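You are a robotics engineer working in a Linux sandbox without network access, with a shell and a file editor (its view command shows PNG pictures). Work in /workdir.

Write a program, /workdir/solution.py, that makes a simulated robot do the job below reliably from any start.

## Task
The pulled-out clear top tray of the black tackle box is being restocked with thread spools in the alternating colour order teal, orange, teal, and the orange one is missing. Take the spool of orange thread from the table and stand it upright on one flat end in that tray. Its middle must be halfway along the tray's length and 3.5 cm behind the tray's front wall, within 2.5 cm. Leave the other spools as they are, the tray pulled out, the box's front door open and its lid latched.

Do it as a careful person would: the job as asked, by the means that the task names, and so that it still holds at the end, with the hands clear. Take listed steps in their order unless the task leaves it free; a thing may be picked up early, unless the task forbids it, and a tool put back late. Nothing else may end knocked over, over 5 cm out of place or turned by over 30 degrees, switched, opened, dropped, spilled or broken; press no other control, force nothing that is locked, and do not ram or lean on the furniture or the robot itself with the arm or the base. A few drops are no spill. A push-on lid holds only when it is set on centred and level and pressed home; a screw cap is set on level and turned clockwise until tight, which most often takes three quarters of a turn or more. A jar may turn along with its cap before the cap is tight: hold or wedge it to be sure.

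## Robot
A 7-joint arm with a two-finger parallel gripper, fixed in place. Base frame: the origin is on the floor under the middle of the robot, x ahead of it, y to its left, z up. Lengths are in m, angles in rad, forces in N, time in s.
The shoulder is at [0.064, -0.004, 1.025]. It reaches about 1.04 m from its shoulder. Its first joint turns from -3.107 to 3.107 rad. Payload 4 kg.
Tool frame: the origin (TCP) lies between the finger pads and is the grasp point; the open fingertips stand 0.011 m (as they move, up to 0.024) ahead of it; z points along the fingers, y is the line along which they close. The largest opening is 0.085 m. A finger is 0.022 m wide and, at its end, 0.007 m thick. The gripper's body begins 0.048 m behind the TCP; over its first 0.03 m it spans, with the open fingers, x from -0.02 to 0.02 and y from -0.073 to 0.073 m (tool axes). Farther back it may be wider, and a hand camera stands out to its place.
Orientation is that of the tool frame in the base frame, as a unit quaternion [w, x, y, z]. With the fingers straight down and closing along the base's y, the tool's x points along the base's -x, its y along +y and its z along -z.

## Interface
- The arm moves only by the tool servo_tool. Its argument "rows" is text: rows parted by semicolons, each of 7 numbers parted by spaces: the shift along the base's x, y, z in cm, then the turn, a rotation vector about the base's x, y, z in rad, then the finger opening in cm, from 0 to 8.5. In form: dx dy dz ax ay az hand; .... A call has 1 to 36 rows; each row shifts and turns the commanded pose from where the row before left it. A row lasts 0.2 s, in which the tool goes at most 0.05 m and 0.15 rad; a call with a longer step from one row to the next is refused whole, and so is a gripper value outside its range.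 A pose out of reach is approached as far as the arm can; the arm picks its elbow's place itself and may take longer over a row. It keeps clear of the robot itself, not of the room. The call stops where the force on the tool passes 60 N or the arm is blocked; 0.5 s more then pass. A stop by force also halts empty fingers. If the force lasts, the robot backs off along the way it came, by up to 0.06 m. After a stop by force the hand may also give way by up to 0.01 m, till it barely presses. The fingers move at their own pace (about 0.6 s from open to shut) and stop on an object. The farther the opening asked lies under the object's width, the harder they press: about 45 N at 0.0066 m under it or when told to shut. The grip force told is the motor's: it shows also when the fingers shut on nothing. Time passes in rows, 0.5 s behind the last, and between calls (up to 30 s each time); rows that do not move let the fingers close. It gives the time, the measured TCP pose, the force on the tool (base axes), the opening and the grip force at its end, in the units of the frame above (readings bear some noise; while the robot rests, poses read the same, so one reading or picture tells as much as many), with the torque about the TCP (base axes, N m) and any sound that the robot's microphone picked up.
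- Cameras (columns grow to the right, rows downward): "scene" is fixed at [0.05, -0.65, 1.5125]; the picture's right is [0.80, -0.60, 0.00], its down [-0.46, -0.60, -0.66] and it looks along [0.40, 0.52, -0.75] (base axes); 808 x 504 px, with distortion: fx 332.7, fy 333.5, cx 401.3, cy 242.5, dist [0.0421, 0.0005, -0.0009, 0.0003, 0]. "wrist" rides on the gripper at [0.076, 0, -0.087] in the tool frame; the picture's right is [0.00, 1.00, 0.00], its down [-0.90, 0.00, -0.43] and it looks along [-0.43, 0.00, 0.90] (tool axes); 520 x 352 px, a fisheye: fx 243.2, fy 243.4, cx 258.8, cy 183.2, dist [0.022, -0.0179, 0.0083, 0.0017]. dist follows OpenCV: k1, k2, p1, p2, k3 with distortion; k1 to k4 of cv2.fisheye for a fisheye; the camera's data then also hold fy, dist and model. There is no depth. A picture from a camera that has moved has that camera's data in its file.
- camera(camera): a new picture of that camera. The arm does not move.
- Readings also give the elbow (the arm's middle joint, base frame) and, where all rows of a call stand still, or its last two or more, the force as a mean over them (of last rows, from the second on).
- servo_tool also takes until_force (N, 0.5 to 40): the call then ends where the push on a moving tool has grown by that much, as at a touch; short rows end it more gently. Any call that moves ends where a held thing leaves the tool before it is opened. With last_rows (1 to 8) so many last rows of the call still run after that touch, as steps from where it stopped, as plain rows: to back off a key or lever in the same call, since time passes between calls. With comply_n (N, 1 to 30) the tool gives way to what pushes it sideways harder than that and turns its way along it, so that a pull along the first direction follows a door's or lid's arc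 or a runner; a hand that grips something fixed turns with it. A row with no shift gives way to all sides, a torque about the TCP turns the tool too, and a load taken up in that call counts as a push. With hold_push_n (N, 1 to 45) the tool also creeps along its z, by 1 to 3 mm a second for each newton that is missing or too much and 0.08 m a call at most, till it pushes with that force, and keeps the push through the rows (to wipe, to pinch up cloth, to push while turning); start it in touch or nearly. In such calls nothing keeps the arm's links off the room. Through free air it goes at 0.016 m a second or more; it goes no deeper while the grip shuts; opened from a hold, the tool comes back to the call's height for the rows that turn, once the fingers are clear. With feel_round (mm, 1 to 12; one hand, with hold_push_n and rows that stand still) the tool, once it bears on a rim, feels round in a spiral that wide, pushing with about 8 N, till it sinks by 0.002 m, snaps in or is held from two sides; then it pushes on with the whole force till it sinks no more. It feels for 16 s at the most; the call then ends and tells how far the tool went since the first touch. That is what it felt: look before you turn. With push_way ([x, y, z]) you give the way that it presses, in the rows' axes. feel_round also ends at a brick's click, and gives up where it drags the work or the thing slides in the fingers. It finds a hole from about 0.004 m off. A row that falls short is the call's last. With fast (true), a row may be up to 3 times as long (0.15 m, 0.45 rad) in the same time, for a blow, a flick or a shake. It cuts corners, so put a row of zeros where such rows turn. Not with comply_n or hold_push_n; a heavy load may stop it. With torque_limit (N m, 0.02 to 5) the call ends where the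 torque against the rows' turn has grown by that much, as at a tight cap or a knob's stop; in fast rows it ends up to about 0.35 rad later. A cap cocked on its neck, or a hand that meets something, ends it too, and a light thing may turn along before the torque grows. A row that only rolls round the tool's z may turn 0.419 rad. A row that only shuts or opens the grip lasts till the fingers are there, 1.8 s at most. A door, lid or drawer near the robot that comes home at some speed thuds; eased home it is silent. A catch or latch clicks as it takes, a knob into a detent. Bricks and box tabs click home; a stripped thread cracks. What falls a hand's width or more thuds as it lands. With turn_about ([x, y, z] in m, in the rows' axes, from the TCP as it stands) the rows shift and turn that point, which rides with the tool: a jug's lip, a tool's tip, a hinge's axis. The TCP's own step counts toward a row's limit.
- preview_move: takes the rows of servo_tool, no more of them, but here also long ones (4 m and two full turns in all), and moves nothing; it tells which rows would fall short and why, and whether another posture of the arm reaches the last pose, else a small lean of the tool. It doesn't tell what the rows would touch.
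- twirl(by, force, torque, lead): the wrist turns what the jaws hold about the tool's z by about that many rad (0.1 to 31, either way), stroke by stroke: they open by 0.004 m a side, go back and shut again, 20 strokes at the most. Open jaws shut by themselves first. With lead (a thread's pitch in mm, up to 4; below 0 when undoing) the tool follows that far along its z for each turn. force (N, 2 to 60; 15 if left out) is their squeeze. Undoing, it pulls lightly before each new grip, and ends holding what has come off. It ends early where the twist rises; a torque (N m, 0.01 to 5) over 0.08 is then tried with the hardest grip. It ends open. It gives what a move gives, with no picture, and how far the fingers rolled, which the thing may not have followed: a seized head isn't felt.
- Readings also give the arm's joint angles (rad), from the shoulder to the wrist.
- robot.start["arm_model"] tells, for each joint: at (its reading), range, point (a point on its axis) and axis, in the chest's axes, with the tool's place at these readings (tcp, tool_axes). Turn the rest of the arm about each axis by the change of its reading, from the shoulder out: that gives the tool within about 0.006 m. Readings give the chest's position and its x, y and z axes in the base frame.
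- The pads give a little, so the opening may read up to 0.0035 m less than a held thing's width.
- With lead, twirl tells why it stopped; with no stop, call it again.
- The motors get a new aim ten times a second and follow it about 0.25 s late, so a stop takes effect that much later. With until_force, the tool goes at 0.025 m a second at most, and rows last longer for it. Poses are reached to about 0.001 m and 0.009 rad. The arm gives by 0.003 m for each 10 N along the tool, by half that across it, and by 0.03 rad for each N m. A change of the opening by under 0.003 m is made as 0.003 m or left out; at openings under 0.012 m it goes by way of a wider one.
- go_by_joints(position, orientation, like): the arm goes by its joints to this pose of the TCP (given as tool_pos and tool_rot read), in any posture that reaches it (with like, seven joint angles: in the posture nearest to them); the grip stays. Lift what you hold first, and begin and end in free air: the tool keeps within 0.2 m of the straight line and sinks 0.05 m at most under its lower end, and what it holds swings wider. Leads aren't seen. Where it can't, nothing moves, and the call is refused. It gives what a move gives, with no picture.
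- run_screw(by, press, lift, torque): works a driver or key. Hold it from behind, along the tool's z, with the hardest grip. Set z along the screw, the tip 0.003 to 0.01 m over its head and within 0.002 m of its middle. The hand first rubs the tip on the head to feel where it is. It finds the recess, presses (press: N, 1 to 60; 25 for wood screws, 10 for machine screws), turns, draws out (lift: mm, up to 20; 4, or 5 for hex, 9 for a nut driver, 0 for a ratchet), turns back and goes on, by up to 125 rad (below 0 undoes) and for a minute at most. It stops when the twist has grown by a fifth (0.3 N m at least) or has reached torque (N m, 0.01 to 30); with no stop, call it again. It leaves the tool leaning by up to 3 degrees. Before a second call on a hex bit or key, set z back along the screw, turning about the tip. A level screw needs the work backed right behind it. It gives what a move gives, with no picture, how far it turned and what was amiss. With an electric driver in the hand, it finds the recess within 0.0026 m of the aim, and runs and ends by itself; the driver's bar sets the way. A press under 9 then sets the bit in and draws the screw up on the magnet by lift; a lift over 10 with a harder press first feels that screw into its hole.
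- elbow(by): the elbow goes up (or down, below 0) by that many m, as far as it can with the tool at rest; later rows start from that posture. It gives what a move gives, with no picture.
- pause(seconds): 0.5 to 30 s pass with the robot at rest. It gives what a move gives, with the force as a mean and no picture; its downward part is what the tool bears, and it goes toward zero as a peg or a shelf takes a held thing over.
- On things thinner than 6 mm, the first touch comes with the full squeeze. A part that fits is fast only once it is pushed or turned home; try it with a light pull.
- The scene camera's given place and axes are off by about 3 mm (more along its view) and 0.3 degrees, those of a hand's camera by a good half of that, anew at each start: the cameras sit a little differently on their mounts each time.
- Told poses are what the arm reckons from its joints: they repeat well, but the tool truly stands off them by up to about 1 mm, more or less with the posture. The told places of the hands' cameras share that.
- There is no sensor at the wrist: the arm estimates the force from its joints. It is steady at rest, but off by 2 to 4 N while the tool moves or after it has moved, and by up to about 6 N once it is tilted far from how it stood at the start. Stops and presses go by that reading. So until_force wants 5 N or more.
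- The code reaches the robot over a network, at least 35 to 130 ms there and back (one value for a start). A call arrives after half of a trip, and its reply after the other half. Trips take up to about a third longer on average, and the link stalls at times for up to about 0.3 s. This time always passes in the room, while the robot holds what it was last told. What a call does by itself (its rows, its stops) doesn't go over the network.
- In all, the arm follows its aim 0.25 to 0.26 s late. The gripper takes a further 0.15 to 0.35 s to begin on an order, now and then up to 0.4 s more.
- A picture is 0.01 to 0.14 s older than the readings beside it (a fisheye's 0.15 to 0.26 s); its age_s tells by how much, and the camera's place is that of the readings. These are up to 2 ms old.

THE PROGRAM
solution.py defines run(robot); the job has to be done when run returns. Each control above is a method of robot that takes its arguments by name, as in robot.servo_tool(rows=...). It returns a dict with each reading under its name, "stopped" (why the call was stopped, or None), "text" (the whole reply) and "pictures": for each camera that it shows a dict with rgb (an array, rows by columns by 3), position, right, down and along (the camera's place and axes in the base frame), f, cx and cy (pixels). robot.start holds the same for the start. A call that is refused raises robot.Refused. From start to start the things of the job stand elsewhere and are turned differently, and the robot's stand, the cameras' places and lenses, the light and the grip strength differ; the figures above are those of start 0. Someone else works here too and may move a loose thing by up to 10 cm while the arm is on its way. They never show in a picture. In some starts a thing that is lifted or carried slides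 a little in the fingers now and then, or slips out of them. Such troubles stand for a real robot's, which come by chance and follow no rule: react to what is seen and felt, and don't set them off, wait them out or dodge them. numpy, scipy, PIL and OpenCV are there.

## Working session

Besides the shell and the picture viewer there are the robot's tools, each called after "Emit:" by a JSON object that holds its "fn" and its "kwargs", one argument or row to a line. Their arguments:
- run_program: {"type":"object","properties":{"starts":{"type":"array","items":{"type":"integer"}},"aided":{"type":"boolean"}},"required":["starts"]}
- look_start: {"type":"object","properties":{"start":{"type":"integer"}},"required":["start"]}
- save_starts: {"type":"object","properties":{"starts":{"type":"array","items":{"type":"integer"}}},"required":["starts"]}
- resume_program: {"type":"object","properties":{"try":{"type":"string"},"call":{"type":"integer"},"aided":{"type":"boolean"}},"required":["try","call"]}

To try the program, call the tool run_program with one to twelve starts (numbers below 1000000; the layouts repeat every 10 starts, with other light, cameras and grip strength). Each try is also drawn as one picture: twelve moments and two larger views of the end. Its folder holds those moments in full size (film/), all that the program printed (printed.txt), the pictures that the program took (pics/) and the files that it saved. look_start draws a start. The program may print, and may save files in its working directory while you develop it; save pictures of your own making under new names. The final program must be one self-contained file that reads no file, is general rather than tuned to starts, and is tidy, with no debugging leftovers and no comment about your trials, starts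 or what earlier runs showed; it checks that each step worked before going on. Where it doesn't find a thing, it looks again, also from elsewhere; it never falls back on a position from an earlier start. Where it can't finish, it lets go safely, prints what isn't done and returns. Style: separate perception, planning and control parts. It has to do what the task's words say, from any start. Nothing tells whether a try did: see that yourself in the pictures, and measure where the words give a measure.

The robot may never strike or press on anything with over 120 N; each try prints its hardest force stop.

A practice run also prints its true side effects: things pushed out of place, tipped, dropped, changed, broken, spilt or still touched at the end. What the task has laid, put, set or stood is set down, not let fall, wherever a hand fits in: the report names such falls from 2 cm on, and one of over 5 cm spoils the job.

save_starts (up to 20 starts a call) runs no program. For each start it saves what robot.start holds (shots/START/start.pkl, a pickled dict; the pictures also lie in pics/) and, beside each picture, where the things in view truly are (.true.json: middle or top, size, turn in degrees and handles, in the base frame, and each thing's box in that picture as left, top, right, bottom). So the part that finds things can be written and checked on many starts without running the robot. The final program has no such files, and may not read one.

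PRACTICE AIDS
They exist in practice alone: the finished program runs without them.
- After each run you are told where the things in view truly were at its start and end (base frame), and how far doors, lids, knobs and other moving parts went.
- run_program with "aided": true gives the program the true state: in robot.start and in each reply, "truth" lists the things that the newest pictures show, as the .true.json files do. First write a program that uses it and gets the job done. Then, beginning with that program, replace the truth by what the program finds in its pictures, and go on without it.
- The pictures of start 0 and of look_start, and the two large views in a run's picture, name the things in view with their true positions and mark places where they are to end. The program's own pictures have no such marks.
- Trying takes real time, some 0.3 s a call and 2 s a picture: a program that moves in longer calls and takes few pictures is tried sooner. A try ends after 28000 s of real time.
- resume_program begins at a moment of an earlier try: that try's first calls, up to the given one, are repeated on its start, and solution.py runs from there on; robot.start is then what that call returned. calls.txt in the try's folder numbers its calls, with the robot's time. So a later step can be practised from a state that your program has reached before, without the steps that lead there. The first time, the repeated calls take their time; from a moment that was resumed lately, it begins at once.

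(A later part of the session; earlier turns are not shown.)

```bash
cd /workdir && ls && wc -l core.py && sed -n 1,420p core.py
```

```text
__pycache__
aided1.py
core.py
drops.py
ev.py
harness.py
lib.py
mk.sh
mont.py
pics
runs
sc.py
shots
solution.py
start0
t.py
1164 core.py
"""Stand the orange thread spool in the pulled-out top tray of the tackle box.

The tray and the spool are found by fitting their known shapes to colour maps of the pictures.
The hand leans away from the box, so that its body stays clear of the lid's latch. The spool is
looked at again before every step; a spool that was moved or fell is found and taken anew, and
one that lies on its side is first stood up on the table.
"""
from contextlib import suppress
from dataclasses import dataclass, replace
from functools import cached_property
from itertools import islice, product

import cv2
import numpy as np
from scipy.optimize import differential_evolution, least_squares
from scipy.spatial.transform import Rotation

UP = np.array([0.0, 0.0, 1.0])
DEG = np.pi / 180

# The spool: two white flanges with the thread between them.
FLANGE_RADIUS = 0.0157
THREAD_RADIUS = 0.0137
SPOOL_HALF_HEIGHT = 0.013
THREAD_HALF_HEIGHT = 0.0113

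# The tray's frame starts in the middle of its floor: u into the box, v along the tray, w up.
TRAY_FRONT = -0.077
TRAY_WALL = 0.003
TRAY_HALF_LENGTH = 0.168
TRAY_RIM = 0.030
TRAY_OVER_TABLE = 0.110
GOAL_BEHIND_WALL = 0.035
GOAL_TOLERANCE = 0.015

# The hand.
WIDE_OPEN = 0.085
RELEASE_OPENING = 0.052
SHUT = 0.0
PAD_HALF_WIDTH = 0.011
HAND_CAMERA = np.array([0.076, 0.0, -0.087])
WORK_LEAN = 25 * DEG
LEAN_RANGE = (-50 * DEG, 45 * DEG)

# Room that the hand keeps.
TRAVEL_MARGIN = 0.012
CLUTTER_HEIGHT = 0.03
CARRY_HEIGHT = 0.045
FINGERTIP_HEIGHT = 0.005

# Lengths of one 0.2 s row of motion.
FREE_STEP = 0.035
CARRY_STEP = 0.02
TOUCH_STEP = 0.002

ATTEMPTS = 10


class Trouble(Exception):
    """A step did not work; the job looks again and starts over."""


# ======================================================================================
# Geometry
# ======================================================================================

def unit(vector):
    return vector / np.linalg.norm(vector, axis=-1, keepdims=True)


def level(heading):
    """The horizontal unit vector of a heading."""
    return np.array([np.cos(heading), np.sin(heading), 0.0])


def heading_of(vector):
    return float(np.arctan2(vector[1], vector[0]))


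def wrapped(angle):
    return (angle + np.pi) % (2 * np.pi) - np.pi


def ramp(values, zero_at, one_at):
    return np.clip((values - zero_at) / (one_at - zero_at), 0, 1)


def lattice(xs, ys, zs):
    return np.array(list(product(xs, ys, zs)), float)


def rings(centre, radii):
    """Points on level circles around a centre."""
    return centre + np.array([radius * level(heading) for radius in radii for heading in np.arange(0, 360, 15) * DEG])


@dataclass(frozen=True, eq=False)
class Pose:
    """A pose of the tool whose fingers close along a level line.

    With a positive lean the fingers point from straight down towards the heading.
    """
    position: np.ndarray
    heading: float
    lean: float

    @cached_property
    def axes(self):
        return Rotation.from_euler("ZY", [self.heading, np.pi - self.lean]).as_matrix()

    def shifted(self, shift):
        return replace(self, position=self.position + shift)

    def at_height(self, height):
        return self.shifted((height - self.position[2]) * UP)

    def drawn_back(self, rise):
        """The pose that lies `rise` higher, backwards along the fingers."""
        return self.shifted(-self.axes[:, 2] * rise / np.cos(self.lean))

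    def steps_to(self, other, length, angle):
        """Evenly spaced poses up to `other`, at most `length` and `angle` apart."""
        shift = other.position - self.position
        turn, tilt = other.heading - self.heading, other.lean - self.lean
        count = max(1, int(np.ceil(max(np.linalg.norm(shift) / length, np.hypot(turn, tilt) / angle))))
        return [Pose(self.position + t * shift, self.heading + t * turn, self.lean + t * tilt)
                for t in np.arange(1, count + 1) / count]

    def steps_through(self, stops, length, angle):
        return [pose for start, end in zip([self, *stops], stops) for pose in start.steps_to(end, length, angle)]


@dataclass(frozen=True, eq=False)
class Boxes:
    """A set of oriented boxes."""
    centres: np.ndarray
    halves: np.ndarray
    axes: np.ndarray

    @staticmethod
    def spanning(spans):
        """Boxes from rows of (x0, x1, y0, y1, z0, z1)."""
        spans = np.array(spans, float).reshape(-1, 3, 2)
        halves = np.abs(spans[..., 1] - spans[..., 0]) / 2
        return Boxes(spans.mean(axis=2), halves, np.tile(np.eye(3), (len(spans), 1, 1)))

    def __add__(self, other):
        return Boxes(np.vstack([self.centres, other.centres]), np.vstack([self.halves, other.halves]),
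                     np.vstack([self.axes, other.axes]))

    def placed(self, frame):
        return Boxes(frame.position + self.centres @ frame.axes.T, self.halves, frame.axes @ self.axes)

    @property
    def lowest(self):
        return (self.centres[:, 2] - (np.abs(self.axes[:, 2]) * self.halves).sum(axis=1)).min()

    def grown(self, margin):
        return replace(self, halves=self.halves + margin)

    def points(self):
        """Points spread over the boxes."""
        local = lattice(*[(-1, 0, 1)] * 3) * self.halves[:, None]
        return (self.centres[:, None] + local @ self.axes.swapaxes(1, 2)).reshape(-1, 3)

    def gap(self, other):
        """The least gap to another set along the separating axes; negative where they overlap."""
        mine, theirs = np.broadcast_arrays(self.axes.swapaxes(1, 2)[:, None], other.axes.swapaxes(1, 2)[None])
        crossed = np.cross(mine[:, :, :, None], theirs[:, :, None]).reshape(*mine.shape[:2], 9, 3)
        normals = np.concatenate([mine, theirs, crossed], axis=2)
        lengths = np.linalg.norm(normals, axis=-1)
        offsets = other.centres[None] - self.centres[:, None]
        gaps = (np.abs(normals @ offsets[..., None])
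                - np.abs(normals @ mine.swapaxes(2, 3)) @ self.halves[:, None, :, None]
                - np.abs(normals @ theirs.swapaxes(2, 3)) @ other.halves[None, :, :, None])[..., 0]
        return np.where(lengths > 1e-4, gaps / np.maximum(lengths, 1e-4), -np.inf).max(axis=2).min()

    def hide(self, eye, points):
        """For each point, whether a box lies between it and the eye."""
        hidden = np.zeros(len(points), bool)
        for centre, half, axes in zip(self.centres, self.halves, self.axes):
            start, way = (eye - centre) @ axes, (points - eye) @ axes + 1e-12
            first, second = (-half - start) / way, (half - start) / way
            enters, leaves = np.minimum(first, second).max(axis=1), np.maximum(first, second).min(axis=1)
            hidden |= (enters < leaves) & (enters > 0) & (enters < 1)
        return hidden


def fingertip_reach(opening):
    """How far the fingertips stand ahead of the TCP; the fingers swing on an arc."""
    return np.sqrt(0.057 ** 2 - (opening / 2 - 0.005) ** 2) - 0.0325


def gripper_boxes(opening):
    """The fingers and the palm in the tool frame."""
    tip, inner = fingertip_reach(opening), opening / 2
    spans = [(-0.04, 0.04, -0.04, 0.04, -0.14, -0.08), (-0.02, 0.02, -0.04, 0.04, -0.08, -0.05)]
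    for side in (-1, 1):
        spans += [(-PAD_HALF_WIDTH, PAD_HALF_WIDTH, side * inner, side * (inner + 0.008), tip - 0.038, tip),
                  (-0.014, 0.014, side * inner, side * (inner + 0.02), tip - 0.05, tip - 0.033),
                  (-0.02, 0.02, side * (inner - 0.006), side * (inner + 0.03), tip - 0.062, tip - 0.045),
                  (-0.02, 0.02, side * inner / 2, side * 0.073, -0.1, tip - 0.062)]
    return Boxes.spanning(spans)


def hand_boxes(opening):
    """The gripper with its camera, the block opposite the camera, and the wrist."""
    return gripper_boxes(opening) + Boxes.spanning([(0.04, 0.095, -0.015, 0.015, -0.115, -0.082),
                                                    (-0.059, -0.038, -0.018, 0.018, -0.12, -0.078),
                                                    (0.04, 0.085, -0.047, 0.047, -0.175, -0.14),
                                                    (-0.045, 0.045, -0.045, 0.045, -0.35, -0.14)])


@dataclass(frozen=True, eq=False)
class Spool:
    """A spool's middle and axis, and how well they match the pictures (0 to 1)."""
    centre: np.ndarray
    axis: np.ndarray
    match: float = 0.0

    @property
    def tilt(self):
        return float(np.arccos(min(1.0, abs(self.axis[2]))))

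    @property
    def bottom(self):
        return self.centre[2] - SPOOL_HALF_HEIGHT * np.cos(self.tilt) - FLANGE_RADIUS * np.sin(self.tilt)

    @property
    def boxes(self):
        axes = Rotation.align_vectors([self.axis], [UP])[0].as_matrix()
        return Boxes(self.centre[None], np.array([[FLANGE_RADIUS, FLANGE_RADIUS, SPOOL_HALF_HEIGHT]]), axes[None])

    def placed(self, frame):
        return Spool(frame.position + frame.axes @ self.centre, frame.axes @ self.axis, self.match)

    def seen_from(self, frame):
        return Spool((self.centre - frame.position) @ frame.axes, self.axis @ frame.axes, self.match)

    @property
    def foot(self):
        return np.array([*self.centre[:2], self.bottom])

    def is_end_on(self, eye):
        """Whether a flange hides nearly all of the thread from an eye."""
        return abs(unit(eye - self.centre) @ self.axis) > np.cos(24 * DEG)


@dataclass(frozen=True, eq=False)
class Tray:
    """The top tray's frame, and how well it matches the pictures (0 to 1)."""
    position: np.ndarray
    heading: float
    match: float = 0.0

    @cached_property
    def axes(self):
        return Rotation.from_euler("Z", self.heading).as_matrix()

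    def point(self, u, v, w):
        return self.position + self.axes @ np.array([u, v, w])

    def local(self, point):
        return (point - self.position) @ self.axes

    def is_under(self, point):
        u, v, w = self.local(point)
        return TRAY_FRONT < u < -TRAY_FRONT and abs(v) < TRAY_HALF_LENGTH and w > 0

    @property
    def goal(self):
        """Where the middle of the spool's foot belongs."""
        return self.point(TRAY_FRONT + TRAY_WALL + GOAL_BEHIND_WALL, 0, 0)

    def is_near(self, point):
        u, v, _ = self.local(point)
        return -0.55 < u < 0.05 and abs(v) < 0.3

    def hides(self, eye, centre):
        """Whether the tray or the box hides the side of a spool from an eye."""
        side = centre + THREAD_RADIUS * level(heading_of(eye - centre)) + 0.003 * UP
        return self.screens.hide(eye, side[None])[0]

    def has_at_goal(self, spool):
        miss = spool.foot - self.goal
        return spool.tilt < 20 * DEG and np.hypot(*miss[:2]) < GOAL_TOLERANCE and abs(miss[2]) < 0.012

    @property
    def table_height(self):
        return self.position[2] - TRAY_OVER_TABLE

    @cached_property
    def walls(self):
        """The tray's walls and handle, and the tackle box with its lid and latch."""
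        half, front = TRAY_HALF_LENGTH, TRAY_FRONT
        return Boxes.spanning([(front, front + TRAY_WALL, -half, half, -TRAY_WALL, TRAY_RIM),
                               (front, -front, -half, -half + TRAY_WALL, -TRAY_WALL, TRAY_RIM),
                               (front, -front, half - TRAY_WALL, half, -TRAY_WALL, TRAY_RIM),
                               (front - 0.01, front, -0.025, 0.025, 0.012, 0.026),
                               (0.027, 0.23, -0.195, 0.195, -TRAY_OVER_TABLE, 0.2),
                               (0.013, 0.23, -0.205, 0.205, 0.115, 0.145),
                               (0.002, 0.03, -0.03, 0.03, 0.085, 0.148)]).placed(self)

    @cached_property
    def solids(self):
        """The walls together with the tray's floor."""
        floor = (TRAY_FRONT, -TRAY_FRONT, -TRAY_HALF_LENGTH, TRAY_HALF_LENGTH, -TRAY_WALL, 0)
        return self.walls + Boxes.spanning([floor]).placed(self)

    @cached_property
    def screens(self):
        """What may hide a spool from a camera."""
        return self.solids.grown(0.004)


# ======================================================================================
# Perception
# ======================================================================================

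def colour_cast(rgb):
    """The gains of red, green and blue that tint the commonest pale colour of a picture."""
    pixels = np.asarray(rgb, np.float32)[::2, ::2].reshape(-1, 3)
    pixels = pixels[(pixels.max(axis=1) > 60) & (pixels.max(axis=1) < 245)]
    cast = np.ones(3, np.float32)
    for palest in (0.3, 0.2, 0.12):
        balanced = pixels / cast
        pale = pixels[balanced.min(axis=1) > (1 - palest) * balanced.max(axis=1)]
        pale = pale[pale[:, 0] > 0.95 * pale[:, 2]]
        if len(pale) > 200:
            cast = np.median(pale / pale.mean(axis=1, keepdims=True), axis=0)
    return cast


class View:
    """A picture with its camera, the boxes that block its sight, and its colour maps."""

    def __init__(self, picture, cast, blockers):
        self.blockers = blockers
        self.position = np.array(picture["position"], float)
        self.axes = np.array([picture["right"], picture["down"], picture["along"]], float).T
        self.focal = np.array([picture["f"], picture["fy"]], float)
        self.middle = np.array([picture["cx"], picture["cy"]], float)
        self.dist = np.array(picture["dist"], float)
        self.fisheye = picture["model"] == "fisheye"
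        self.raw = cv2.GaussianBlur(np.asarray(picture["rgb"], np.float32), (0, 0), 0.6)
        self.colour = self.raw / cast + 1e-3
        self.size = np.array(self.raw.shape[1::-1])

    def project(self, points):
        local = (points - self.position) @ self.axes
        off_axis = np.hypot(local[..., 0], local[..., 1]) + 1e-12
        angle = np.arctan2(off_axis, local[..., 2])
        if self.fisheye:
            angle = np.minimum(angle, 1.5)
            radius = angle * np.polyval([*self.dist[::-1], 1], angle ** 2)
        else:
            radius = np.tan(np.minimum(angle, 1.2))
            radius = radius * np.polyval([*self.dist[[4, 1, 0]], 1], radius ** 2)
        return self.middle + self.focal * local[..., :2] * (radius / off_axis)[..., None]

    def rays(self, pixels):
        plane = ((np.asarray(pixels, float) - self.middle) / self.focal).reshape(-1, 1, 2)
        undistort = cv2.fisheye.undistortPoints if self.fisheye else cv2.undistortPoints
        plane = undistort(plane, np.eye(3), self.dist).reshape(-1, 2)
        return unit(np.column_stack([plane, np.ones(len(plane))]) @ self.axes.T)

    def at_height(self, pixel, height):
        """The point of that height which shows at a pixel, or None."""
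        ray = self.rays([pixel])[0]
        distance = (height - self.position[2]) / min(ray[2], -1e-6)
        return self.position + distance * ray if 0 < distance < 2 else None

    def shows(self, points):
        pixels = self.project(points)
        inside = np.all((pixels > 1) & (pixels < self.size - 2), axis=1)
        inside &= unit(points - self.position) @ self.axes[:, 2] > np.cos(1.0)
        return inside & ~self.blockers.hide(self.position, points)

    def sample(self, image, points):
        """The values of a map at a table of points."""
        return cv2.remap(image, self.project(points).astype(np.float32), None, cv2.INTER_LINEAR)

    @cached_property
    def in_sight(self):
        """1 where a pixel shows the room, 0 where it shows a blocker or lies outside the lens."""
        columns, rows = (np.arange(1.5, side, 4) for side in self.size)
        pixels = np.stack(np.meshgrid(columns, rows), axis=-1)
        shown = self.shows(self.position + 2 * self.rays(pixels)).reshape(pixels.shape[:2]).astype(np.float32)
        return cv2.resize(cv2.erode(shown, np.ones((3, 3), np.uint8)), self.raw.shape[1::-1])

    @cached_property
    def tones(self):
        return np.log(self.colour + 20)

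    @cached_property
    def dark(self):
        return ramp(self.colour.max(axis=2), 75, 50)

    @cached_property
    def pale(self):
        brightest = self.colour.max(axis=2)
        return ramp(self.colour.min(axis=2) / brightest, 0.58, 0.74) * ramp(brightest, 20, 40)

    @cached_property
    def orange(self):
        """How much of each pixel is orange thread."""
        red, green, blue = cv2.split(self.colour)
        chroma = np.maximum(red - blue, 1e-3)
        hue = (green - blue) / chroma
        chroma = chroma * ramp(hue, 0.04, 0.14) * ramp(hue, 0.58, 0.48)
        near = np.ones((7, 7), np.uint8)
        peak = cv2.dilate(chroma, near)
        vivid = ramp(cv2.dilate(chroma / np.maximum(red, 40), near), 0.2, 0.32) * ramp(peak, 14, 24)
        return vivid * ramp(chroma / np.maximum(peak, 1), 0.2, 0.7)

    @cached_property
    def frosted(self):
        """How much each pixel looks like the tray's bluish clear plastic."""
        red, green, blue = cv2.split(cv2.GaussianBlur(self.colour, (0, 0), 0.6))
        tint = (blue - red) / blue
```

```bash
cd /workdir && sed -n 420,800p core.py
```

```text
        tint = (blue - red) / blue
        unclipped = ramp(self.raw.max(axis=2), 253, 248)
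        return ramp(tint, 0.04, 0.11) * ramp(tint, 0.38, 0.3) * ramp(green, 60, 85) * unclipped \
            * ramp((green - red) / blue, -0.02, 0.02)


def blobs(image, least_area):
    """The area and the middle pixel of each patch of a colour map, the largest first."""
    count, _, stats, middles = cv2.connectedComponentsWithStats((image > 0.5).astype(np.uint8))
    found = [(stats[i, cv2.CC_STAT_AREA], middles[i]) for i in range(1, count)]
    return sorted((blob for blob in found if blob[0] >= least_area), key=lambda blob: -blob[0])


def tray_outline():
    """Points on the outline of the tray as seen from its front, and their outward directions."""
    half = TRAY_HALF_LENGTH
    rows = [(TRAY_FRONT, v, -TRAY_WALL, -0.7, 0, -0.7) for v in np.linspace(-0.95 * half, 0.95 * half, 24)]
    for side in (-1, 1):
        rows += [(TRAY_FRONT, side * half, w, 0, side * 1.3, 0) for w in np.linspace(0.003, TRAY_RIM - 0.005, 5)]
        rows += [(u, side * half, TRAY_RIM, 0, side * 0.8, 0.6) for u in np.linspace(TRAY_FRONT + 0.006, 0, 8)]
    return np.hsplit(np.array(rows), 2)


class TrayMatch:
    """Rates rows of (x, y, z, heading) by how well a tray there explains a view, from 0 to 1."""

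    OUTLINE, OUTWARD = tray_outline()
    INSIDE = lattice(np.linspace(-0.07, 0.01, 4), np.linspace(-0.145, 0.145, 9), [0.01])
    BOX_FRONT = lattice([0.027], np.linspace(-0.15, 0.15, 7), [0.05, 0.075, 0.1])
    AROUND = np.vstack([lattice([-0.095], np.linspace(-0.15, 0.15, 9), [-0.015]),
                        lattice([-0.06, -0.03, 0], [-0.19, 0.19], [0.03])])

    def __init__(self, view):
        self.view = view

    @staticmethod
    def points(poses, local):
        return poses[:, None, :3] + local @ Rotation.from_euler("Z", poses[:, 3:]).as_matrix().swapaxes(1, 2)

    def mean(self, values, points):
        """The mean over the points in sight; a pose with few of them gets less."""
        shown = self.view.sample(self.view.in_sight, points)
        return (values * shown).sum(axis=1) / np.maximum(shown.sum(axis=1), 0.7 * shown.shape[1])

    def share(self, image, poses, local):
        points = self.points(poses, local)
        return self.mean(self.view.sample(image, points), points)

    def areas(self, poses):
        """Clear plastic inside the outline and none around it, with the black box behind."""
        return self.share(self.view.frosted, poses, self.INSIDE) * self.share(self.view.dark, poses, self.BOX_FRONT) \
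            * (1 - self.share(self.view.frosted, poses, self.AROUND))

    def edges(self, poses, margin):
        """A change of colour across the outline."""
        inner, outer = (self.points(poses, self.OUTLINE + sign * margin * self.OUTWARD) for sign in (-1, 1))
        step = np.linalg.norm(self.view.sample(self.view.tones, inner) - self.view.sample(self.view.tones, outer), axis=-1)
        return self.mean(step / (step + 0.12) * self.view.sample(self.view.in_sight, inner), outer)

    def __call__(self, poses):
        return (self.areas(poses) + self.edges(poses, 0.005) + self.edges(poses, 0.002)) / 3


def fit_tray(views, guess, slack):
    """The tray within `slack` metres of a guess that explains all views best."""
    matches = [TrayMatch(view) for view in views]
    middle, span = np.array([*guess.position, guess.heading]), slack * np.array([1, 1, 1, 4])
    best = differential_evolution(lambda poses: -np.mean([match(poses.T) for match in matches], axis=0),
                                  np.column_stack([middle - span, middle + span]), x0=middle, popsize=25, maxiter=70,
                                  tol=2e-3, seed=0, polish=False, vectorized=True, updating="deferred")
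    return Tray(best.x[:3], best.x[3], -best.fun)


def find_tray(view):
    """The best match of the tray anywhere in a view, or None."""
    found = []
    for _, pixel in blobs(cv2.erode(view.frosted, np.ones((5, 5), np.uint8)), 150)[:5]:
        middles = [view.at_height(pixel, height) for height in np.arange(0.5, view.position[2] - 0.08, 0.015)]
        poses = np.array([[*(middle + du * level(heading) + dv * level(heading + np.pi / 2)), heading]
                          for middle in middles if middle is not None
                          for heading in heading_of(middle - view.position) + np.arange(-50, 51, 10) * DEG
                          for du, dv in product((0, 0.02, 0.04), np.arange(-0.06, 0.061, 0.03))]).reshape(-1, 4)
        if len(poses):
            ratings = TrayMatch(view).areas(poses)
            best = poses[np.argmax(ratings)]
            found.append(Tray(best[:3], best[3], ratings.max()))
    guess = max(found, key=lambda tray: tray.match, default=None)
    return fit_tray([view], guess, 0.08) if guess and guess.match > 0.4 else None


class Patch:
    """The unhidden pixels of a view around a point, to compare a spool with."""

    def __init__(self, view, point, screens):
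        self.eye = view.position
        distance = np.linalg.norm(point - self.eye)
        radius = 0.034 * view.focal[0] / distance / (1 if view.fisheye else unit(point - self.eye) @ view.axes[:, 2])
        stride = max(1, int(radius / 22))
        offsets = np.array(list(product(np.arange(-radius, radius, stride), repeat=2)))
        pixels = np.round(view.project(point) + offsets[np.hypot(*offsets.T) < radius]).astype(int)
        pixels = pixels[np.all((pixels >= 0) & (pixels < view.size), axis=1)]
        rays = view.rays(pixels) if len(pixels) else np.zeros((0, 3))
        fronts = self.eye + rays * (distance - FLANGE_RADIUS)
        shown = view.shows(fronts) & ~screens.hide(self.eye, fronts)
        columns, rows = pixels[shown].T
        self.rays, self.seen, self.pale = rays[shown], view.orange[rows, columns], view.pale[rows, columns]
        self.pixel_size = distance / view.focal[0]

    def thread_depth(self, centre, axis):
        """How far each ray lies inside the visible band of thread, in m; negative outside."""
        offset = self.eye - centre
        along = self.rays @ axis
        slant = np.sqrt(np.maximum(1 - along ** 2, 1e-4))
        nearest = -(self.rays @ offset - along * (offset @ axis)) / slant ** 2
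        miss = np.abs(self.rays @ np.cross(axis, offset)) / slant
        depth = THREAD_RADIUS - miss
        for radius in (FLANGE_RADIUS, THREAD_RADIUS):
            entry = nearest - np.sqrt(np.maximum(radius ** 2 - miss ** 2, 0)) / slant
            depth = np.minimum(depth, (THREAD_HALF_HEIGHT - np.abs(offset @ axis + entry * along)) * slant)
        return depth

    def misfit(self, centre, axis, blur):
        return 0.5 + 0.5 * np.tanh(self.thread_depth(centre, axis) / (blur + self.pixel_size)) - self.seen

    def flange_paleness(self, spool):
        """How much of the flange that faces the eye is white."""
        facing = spool.axis * np.sign((self.eye - spool.centre) @ spool.axis)
        offset = self.eye - spool.centre - SPOOL_HALF_HEIGHT * facing
        along = np.minimum(self.rays @ facing, -1e-3)
        radii = np.linalg.norm(offset - self.rays * (offset @ facing / along)[:, None], axis=1)
        on_flange = (radii - FLANGE_RADIUS) * along > self.pixel_size
        return (self.pale[on_flange].sum() + 1) / (on_flange.sum() + 1)

    def match(self, spool):
        """The overlap of the expected and the seen thread as a share of their union, given a white flange."""
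        depth = self.thread_depth(spool.centre, spool.axis)
        expected = ramp(depth, -self.pixel_size, self.pixel_size)
        seen = self.seen * (depth > -0.012)
        overlap = np.minimum(expected, seen).sum() / max(np.maximum(expected, seen).sum(), 1)
        return overlap * ramp(self.flange_paleness(spool), 0.2, 0.75)


def fit_spool(views, guess, screens, axes=None, slack=(0.05, 0.05, 0.01)):
    """The spool near `guess` that fits all views best; `slack` is how uncertain the guess is."""
    patches = [Patch(view, guess, screens) for view in views]
    weights = [1 / np.sqrt(max(patch.seen.sum(), 5)) for patch in patches]
    if axes is None:
        axes = [UP] + [level(heading) for heading in np.arange(0, 180, 45) * DEG]

    def misfit(state, blur):
        parts = [weight * patch.misfit(state[:3], unit(state[3:]), blur) for patch, weight in zip(patches, weights)]
        return np.concatenate([*parts, 0.03 * (state[:3] - guess) / slack, 0.03 * (state[3:] - first_axis)])

    fits = []
    for first_axis in axes:
        state = np.array([*guess, *first_axis])
        for blur in (0.002, 0.0):
            fit = least_squares(misfit, state, args=(blur,), x_scale=[0.01] * 3 + [0.5] * 3, ftol=1e-3, max_nfev=20)
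            state = fit.x
        fits.append((fit.cost, Spool(state[:3], unit(state[3:]))))
    spool = min(fits, key=lambda fit: fit[0])[1]
    return replace(spool, match=min(patch.match(spool) for patch in patches))


def likelihood(spool):
    """A spool at rest stands or lies; a fit in between is less to be trusted."""
    return spool.match - 0.3 * np.sin(2 * spool.tilt) ** 2


def spool_sightings(view, tray):
    """Spools on the table or in the tray that explain the orange patches of one view, the best first."""
    found = []
    for (area, pixel), floor in product(blobs(view.orange, 8), (tray.table_height, tray.position[2])):
        point = view.at_height(pixel, floor + SPOOL_HALF_HEIGHT)
        if point is None or not 0.3 < np.hypot(*point[:2]) < 1.0:
            continue
        away = level(heading_of(point - view.position))
        size = area * (np.linalg.norm(point - view.position) / view.focal[0]) ** 2
        rests = tray.is_under(point) or floor == tray.table_height
        if rests and 0.4e-4 < size < 16e-4 and not tray.solids.hide(view.position, (point + 0.01 * UP)[None])[0]:
            found.append(fit_spool([view], point + 0.008 * away, tray.screens, slack=(0.05, 0.05, 0.001)))
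    return sorted((spool for spool in found if spool.match > 0.45), key=likelihood, reverse=True)


def rated_places(sightings_by_view, tray):
    """Ratings and places worth a close look, the best first: those near the tray, or seen twice."""
    rated = []
    for sightings in sightings_by_view:
        others = [spool.centre for other in sightings_by_view if other is not sightings for spool in other]
        for spool in sightings:
            seen_twice = any(np.linalg.norm(spool.centre - other) < 0.02 for other in others)
            if likelihood(spool) > (0.45 if tray.is_near(spool.centre) else 0.7 if seen_twice else 1):
                rated.append((likelihood(spool) + 0.2 * seen_twice, spool.centre))
    return sorted(rated, key=lambda entry: -entry[0])


def drift(view, spool, tray, least_match=0.6):
    """How far a resting spool has shifted according to one view; infinite if it is gone."""
    if spool.is_end_on(view.position) or tray.hides(view.position, spool.centre):
        return np.zeros(3)
    seen = fit_spool([view], spool.centre, tray.screens, axes=[spool.axis], slack=(0.05, 0.05, 0.001))
    still_there = seen.match > least_match and abs(seen.axis @ spool.axis) > np.cos(25 * DEG)
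    return (seen.centre - spool.centre) * [1, 1, 0] if still_there else np.full(3, np.inf)


def resting_spool(views, guess, tray):
    """The spool near `guess` that all views show in the same place, or None."""
    spool = fit_spool(views, guess, tray.screens, slack=(0.05, 0.05, 0.02))
    if not 10 * DEG < spool.tilt < 80 * DEG:
        spool = replace(spool, axis=UP if spool.tilt < 45 * DEG else level(heading_of(spool.axis)))
    sunk = (tray.position[2] if tray.is_under(spool.centre) else tray.table_height) - spool.bottom
    fit = fit_spool(views, spool.centre + max(sunk, 0) * UP, tray.screens, axes=[spool.axis], slack=(0.05, 0.05, 0.0002))
    spool = replace(spool, centre=fit.centre)
    agreed = all(np.linalg.norm(drift(view, spool, tray, least_match=0.72)) < 0.007 for view in views)
    return spool if agreed and fit.match > 0.5 else None


def held_spool(view, pose, expected, tray):
    """The spool in the tool frame as one view shows it, which tells nothing of its distance; or None."""
    guess = expected.placed(pose)
    if guess.is_end_on(view.position):
        return expected
    seen = fit_spool([view], guess.centre, tray.screens, axes=[guess.axis, pose.axes[:, 1]], slack=(0.01, 0.01, 0.01))
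    sight, shift = unit(guess.centre - view.position), seen.centre - guess.centre
    turned = abs(seen.axis @ guess.axis) < np.cos(8 * DEG)
    spool = Spool(guess.centre + shift - (shift @ sight) * sight, seen.axis if turned else guess.axis)
    return spool.seen_from(pose) if seen.match > 0.55 else None


class Ground:
    """What the views of a resting spool tell about other things around it."""

    def __init__(self, views, spool):
        self.views, self.spool = views, spool
        around = rings(spool.foot, (0.03, 0.045, 0.06))
        self.bare = [np.median(self.tones(view, around), axis=0) for view in views]

    def tones(self, view, points):
        shown = view.shows(points) & ~self.spool.boxes.hide(view.position, points)
        return view.sample(view.tones, points[None])[0][shown]

    def clutter(self, points):
        """The share of the places under the points where something else than the bare support shows."""
        places = np.column_stack([points[:, :2], np.full(len(points), self.spool.bottom + 0.008)])
        steps = np.concatenate([np.linalg.norm(self.tones(view, places) - bare, axis=1)
                                for view, bare in zip(self.views, self.bare)])
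        return ramp(steps, 0.25, 0.5).mean() if len(steps) else 1.0

    def clutter_under(self, boxes):
        points = boxes.grown(0.005).points()
        return self.clutter(points[points[:, 2] < self.spool.bottom + CLUTTER_HEIGHT])


# ======================================================================================
# Planning
# ======================================================================================

@dataclass(frozen=True, eq=False)
class Grasp:
    pose: Pose
    opening: float

    @property
    def stand_off(self):
        return self.pose.drawn_back(CARRY_HEIGHT)

    def is_like(self, other):
        return np.linalg.norm(self.pose.position - other.pose.position) < 0.025 \
            and abs(self.pose.heading - other.pose.heading) < 25 * DEG


def loaded_hand(held):
    """The hand with a spool that is given in the tool frame."""
    return hand_boxes(2 * FLANGE_RADIUS) + held.boxes


def settled_in_jaws(held):
    """Closing jaws bring a spool to their middle and square it up, by its ends or by its side."""
    kept = np.array([0, 1, 0] if abs(held.axis[1]) > 0.7 else [1, 0, 1])
    return Spool(held.centre * [1, 0, 1], unit(held.axis * kept))


def righting_lean(held):
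    """The lean at which a held spool comes nearest to upright."""
    return wrapped(2 * np.arctan2(held.axis[0], held.axis[2])) / 2


def grasp_pose(spool, heading, lean, beyond):
    """Fingers that point at the spool, or `beyond` it, as deep as the support allows."""
    aim = Pose(spool.foot + (FLANGE_RADIUS + 0.001) * UP + beyond * level(heading), heading, lean)
    return aim.drawn_back(spool.bottom + FINGERTIP_HEIGHT - gripper_boxes(2 * FLANGE_RADIUS).placed(aim).lowest)


def grasp_effort(spool, pose):
    """How far a grasp is from one with which the spool can go straight into the tray."""
    held = spool.seen_from(pose)
    lean, skew = righting_lean(held), np.arcsin(min(1.0, abs(held.axis[1])))
    if skew > 45 * DEG:
        return 2.0 + np.sin(2 * skew) + abs(pose.lean - WORK_LEAN)
    tilt_left = abs(lean - np.clip(lean, *LEAN_RANGE))
    return 3 * np.sin(2 * skew) + 3 * max(tilt_left - 8 * DEG, 0) + 0.7 * abs(pose.lean - WORK_LEAN)


def release_pose(held, foot, heading, lean):
    """The pose in which the held spool, or else a fingertip, comes to rest on a point."""
    pose = Pose(np.zeros(3), heading, lean)
    spool = held.placed(pose)
    return pose.shifted(foot - [*spool.centre[:2], min(spool.bottom, gripper_boxes(2 * FLANGE_RADIUS).placed(pose).lowest)])


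class Planner:
    """Chooses poses and routes that are in reach and keep clear of the tackle box and the table.

    `turn` is the direction, +1 or -1, in which the hand can turn far in the arm's posture.
    """

    def __init__(self, tray, turn, can_reach):
        self.tray, self.turn, self.can_reach = tray, turn, can_reach
        self.forward = level(tray.heading)

    def headings(self, first=0.0):
        """Headings in the hand's range, in steps of 15 degrees from `first`."""
        return first % (15 * DEG) + self.turn * np.arange(-45, 211, 15) * DEG

    def awkwardness(self, pose):
        """How far the hand is from pointing away from the robot, towards the tray."""
        return abs(pose.heading - self.tray.heading - (pose.lean < 0) * self.turn * 150 * DEG)

    def gap(self, boxes, pose):
        return boxes.placed(pose).gap(self.tray.solids)

    def clearances(self, boxes, pose):
        return np.array([self.gap(boxes, pose), boxes.placed(pose).lowest - self.tray.table_height - CLUTTER_HEIGHT])

    def detours(self, start, end):
        """Lists of stops: the straight way, then ways that pass higher and farther from the box."""
        yield [end]
        for nearest, rise in product((np.inf, -0.14, -0.22), (0.0, 0.05, 0.1)):
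            first, last = (pose.shifted(min(0, nearest - self.tray.local(pose.position)[0]) * self.forward)
                           for pose in (start, end))
            height = max(start.position[2], end.position[2]) + rise
            yield [first, first.at_height(height), last.at_height(height), last, end]

    def route(self, start, end, boxes, then=()):
        """The stops on a clear way to `end`, from where the poses `then` are in reach too; or None."""
        needed = np.minimum(self.clearances(boxes, start), self.clearances(boxes, end)).clip(max=TRAVEL_MARGIN) - 0.002
        clear = (stops for stops in self.detours(start, end)
                 if all((self.clearances(boxes, pose) > needed).all() for pose in start.steps_through(stops, 0.015, 0.1)))
        return next((stops for stops in islice(clear, 3) if self.can_reach([*stops, *then])), None)

    def tray_lookouts(self):
        """A far and a near pose from which the whole tray shows."""
        return [Pose(self.tray.goal - back * self.forward + rise * UP, self.tray.heading, lean)
                for back, rise, lean in ((0.17, 0.19, 30 * DEG), (0.08, 0.14, 20 * DEG))]

    def search_lookouts(self):
        """Poses that show the table before the tray, under it and to either side, and the tray's inside."""
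        return [Pose(self.tray.point(u, v, w), self.tray.heading + swing * DEG, lean * DEG)
                for u, v, w, swing, lean in ((-0.4, 0, 0.22, 0, 15), (-0.32, 0, 0.02, 0, 30), (-0.08, 0, 0.16, 0, 10),
                                             (-0.3, -0.1, 0.18, -30, 10), (-0.3, 0.1, 0.18, 30, 10))]

    def close_look(self, start, point, headings):
        """The route to a pose that shows the side of a spool at a point from one of the headings, or None."""
        boxes = hand_boxes(WIDE_OPEN)
        offsets = ((0.03, 0.09), (0.02, 0.125), (0.06, 0.08), (0.1, 0.07), (0.15, 0.06))
        for heading, away, (back, rise) in product(headings, (0, 0.03), offsets):
            pose = Pose(point - back * level(heading) - away * self.forward + rise * UP, heading, 10 * DEG)
            hidden = self.tray.hides(pose.position + pose.axes @ HAND_CAMERA, point)
            if not hidden and self.gap(boxes, pose) > 0.015 and (stops := self.route(start, pose, boxes)):
                return stops
        return None

    def grasp(self, start, ground, failed):
        """The best grasp that has room, is in reach and is unlike the `failed` ones, and the route to it."""
        spool = ground.spool
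        lying = spool.tilt > 30 * DEG
        headings = self.headings(heading_of(spool.axis) if lying else self.tray.heading)
        leans = np.array((33, 42, 20, 10, -33, -45) if lying else (25, 17, 33, 42)) * DEG
        obstacles = self.tray.walls if self.tray.is_under(spool.centre) else self.tray.solids
        options = []
        for heading, lean, beyond, opening in product(headings, leans, (0, 0.006), (0.062, 0.046)):
```

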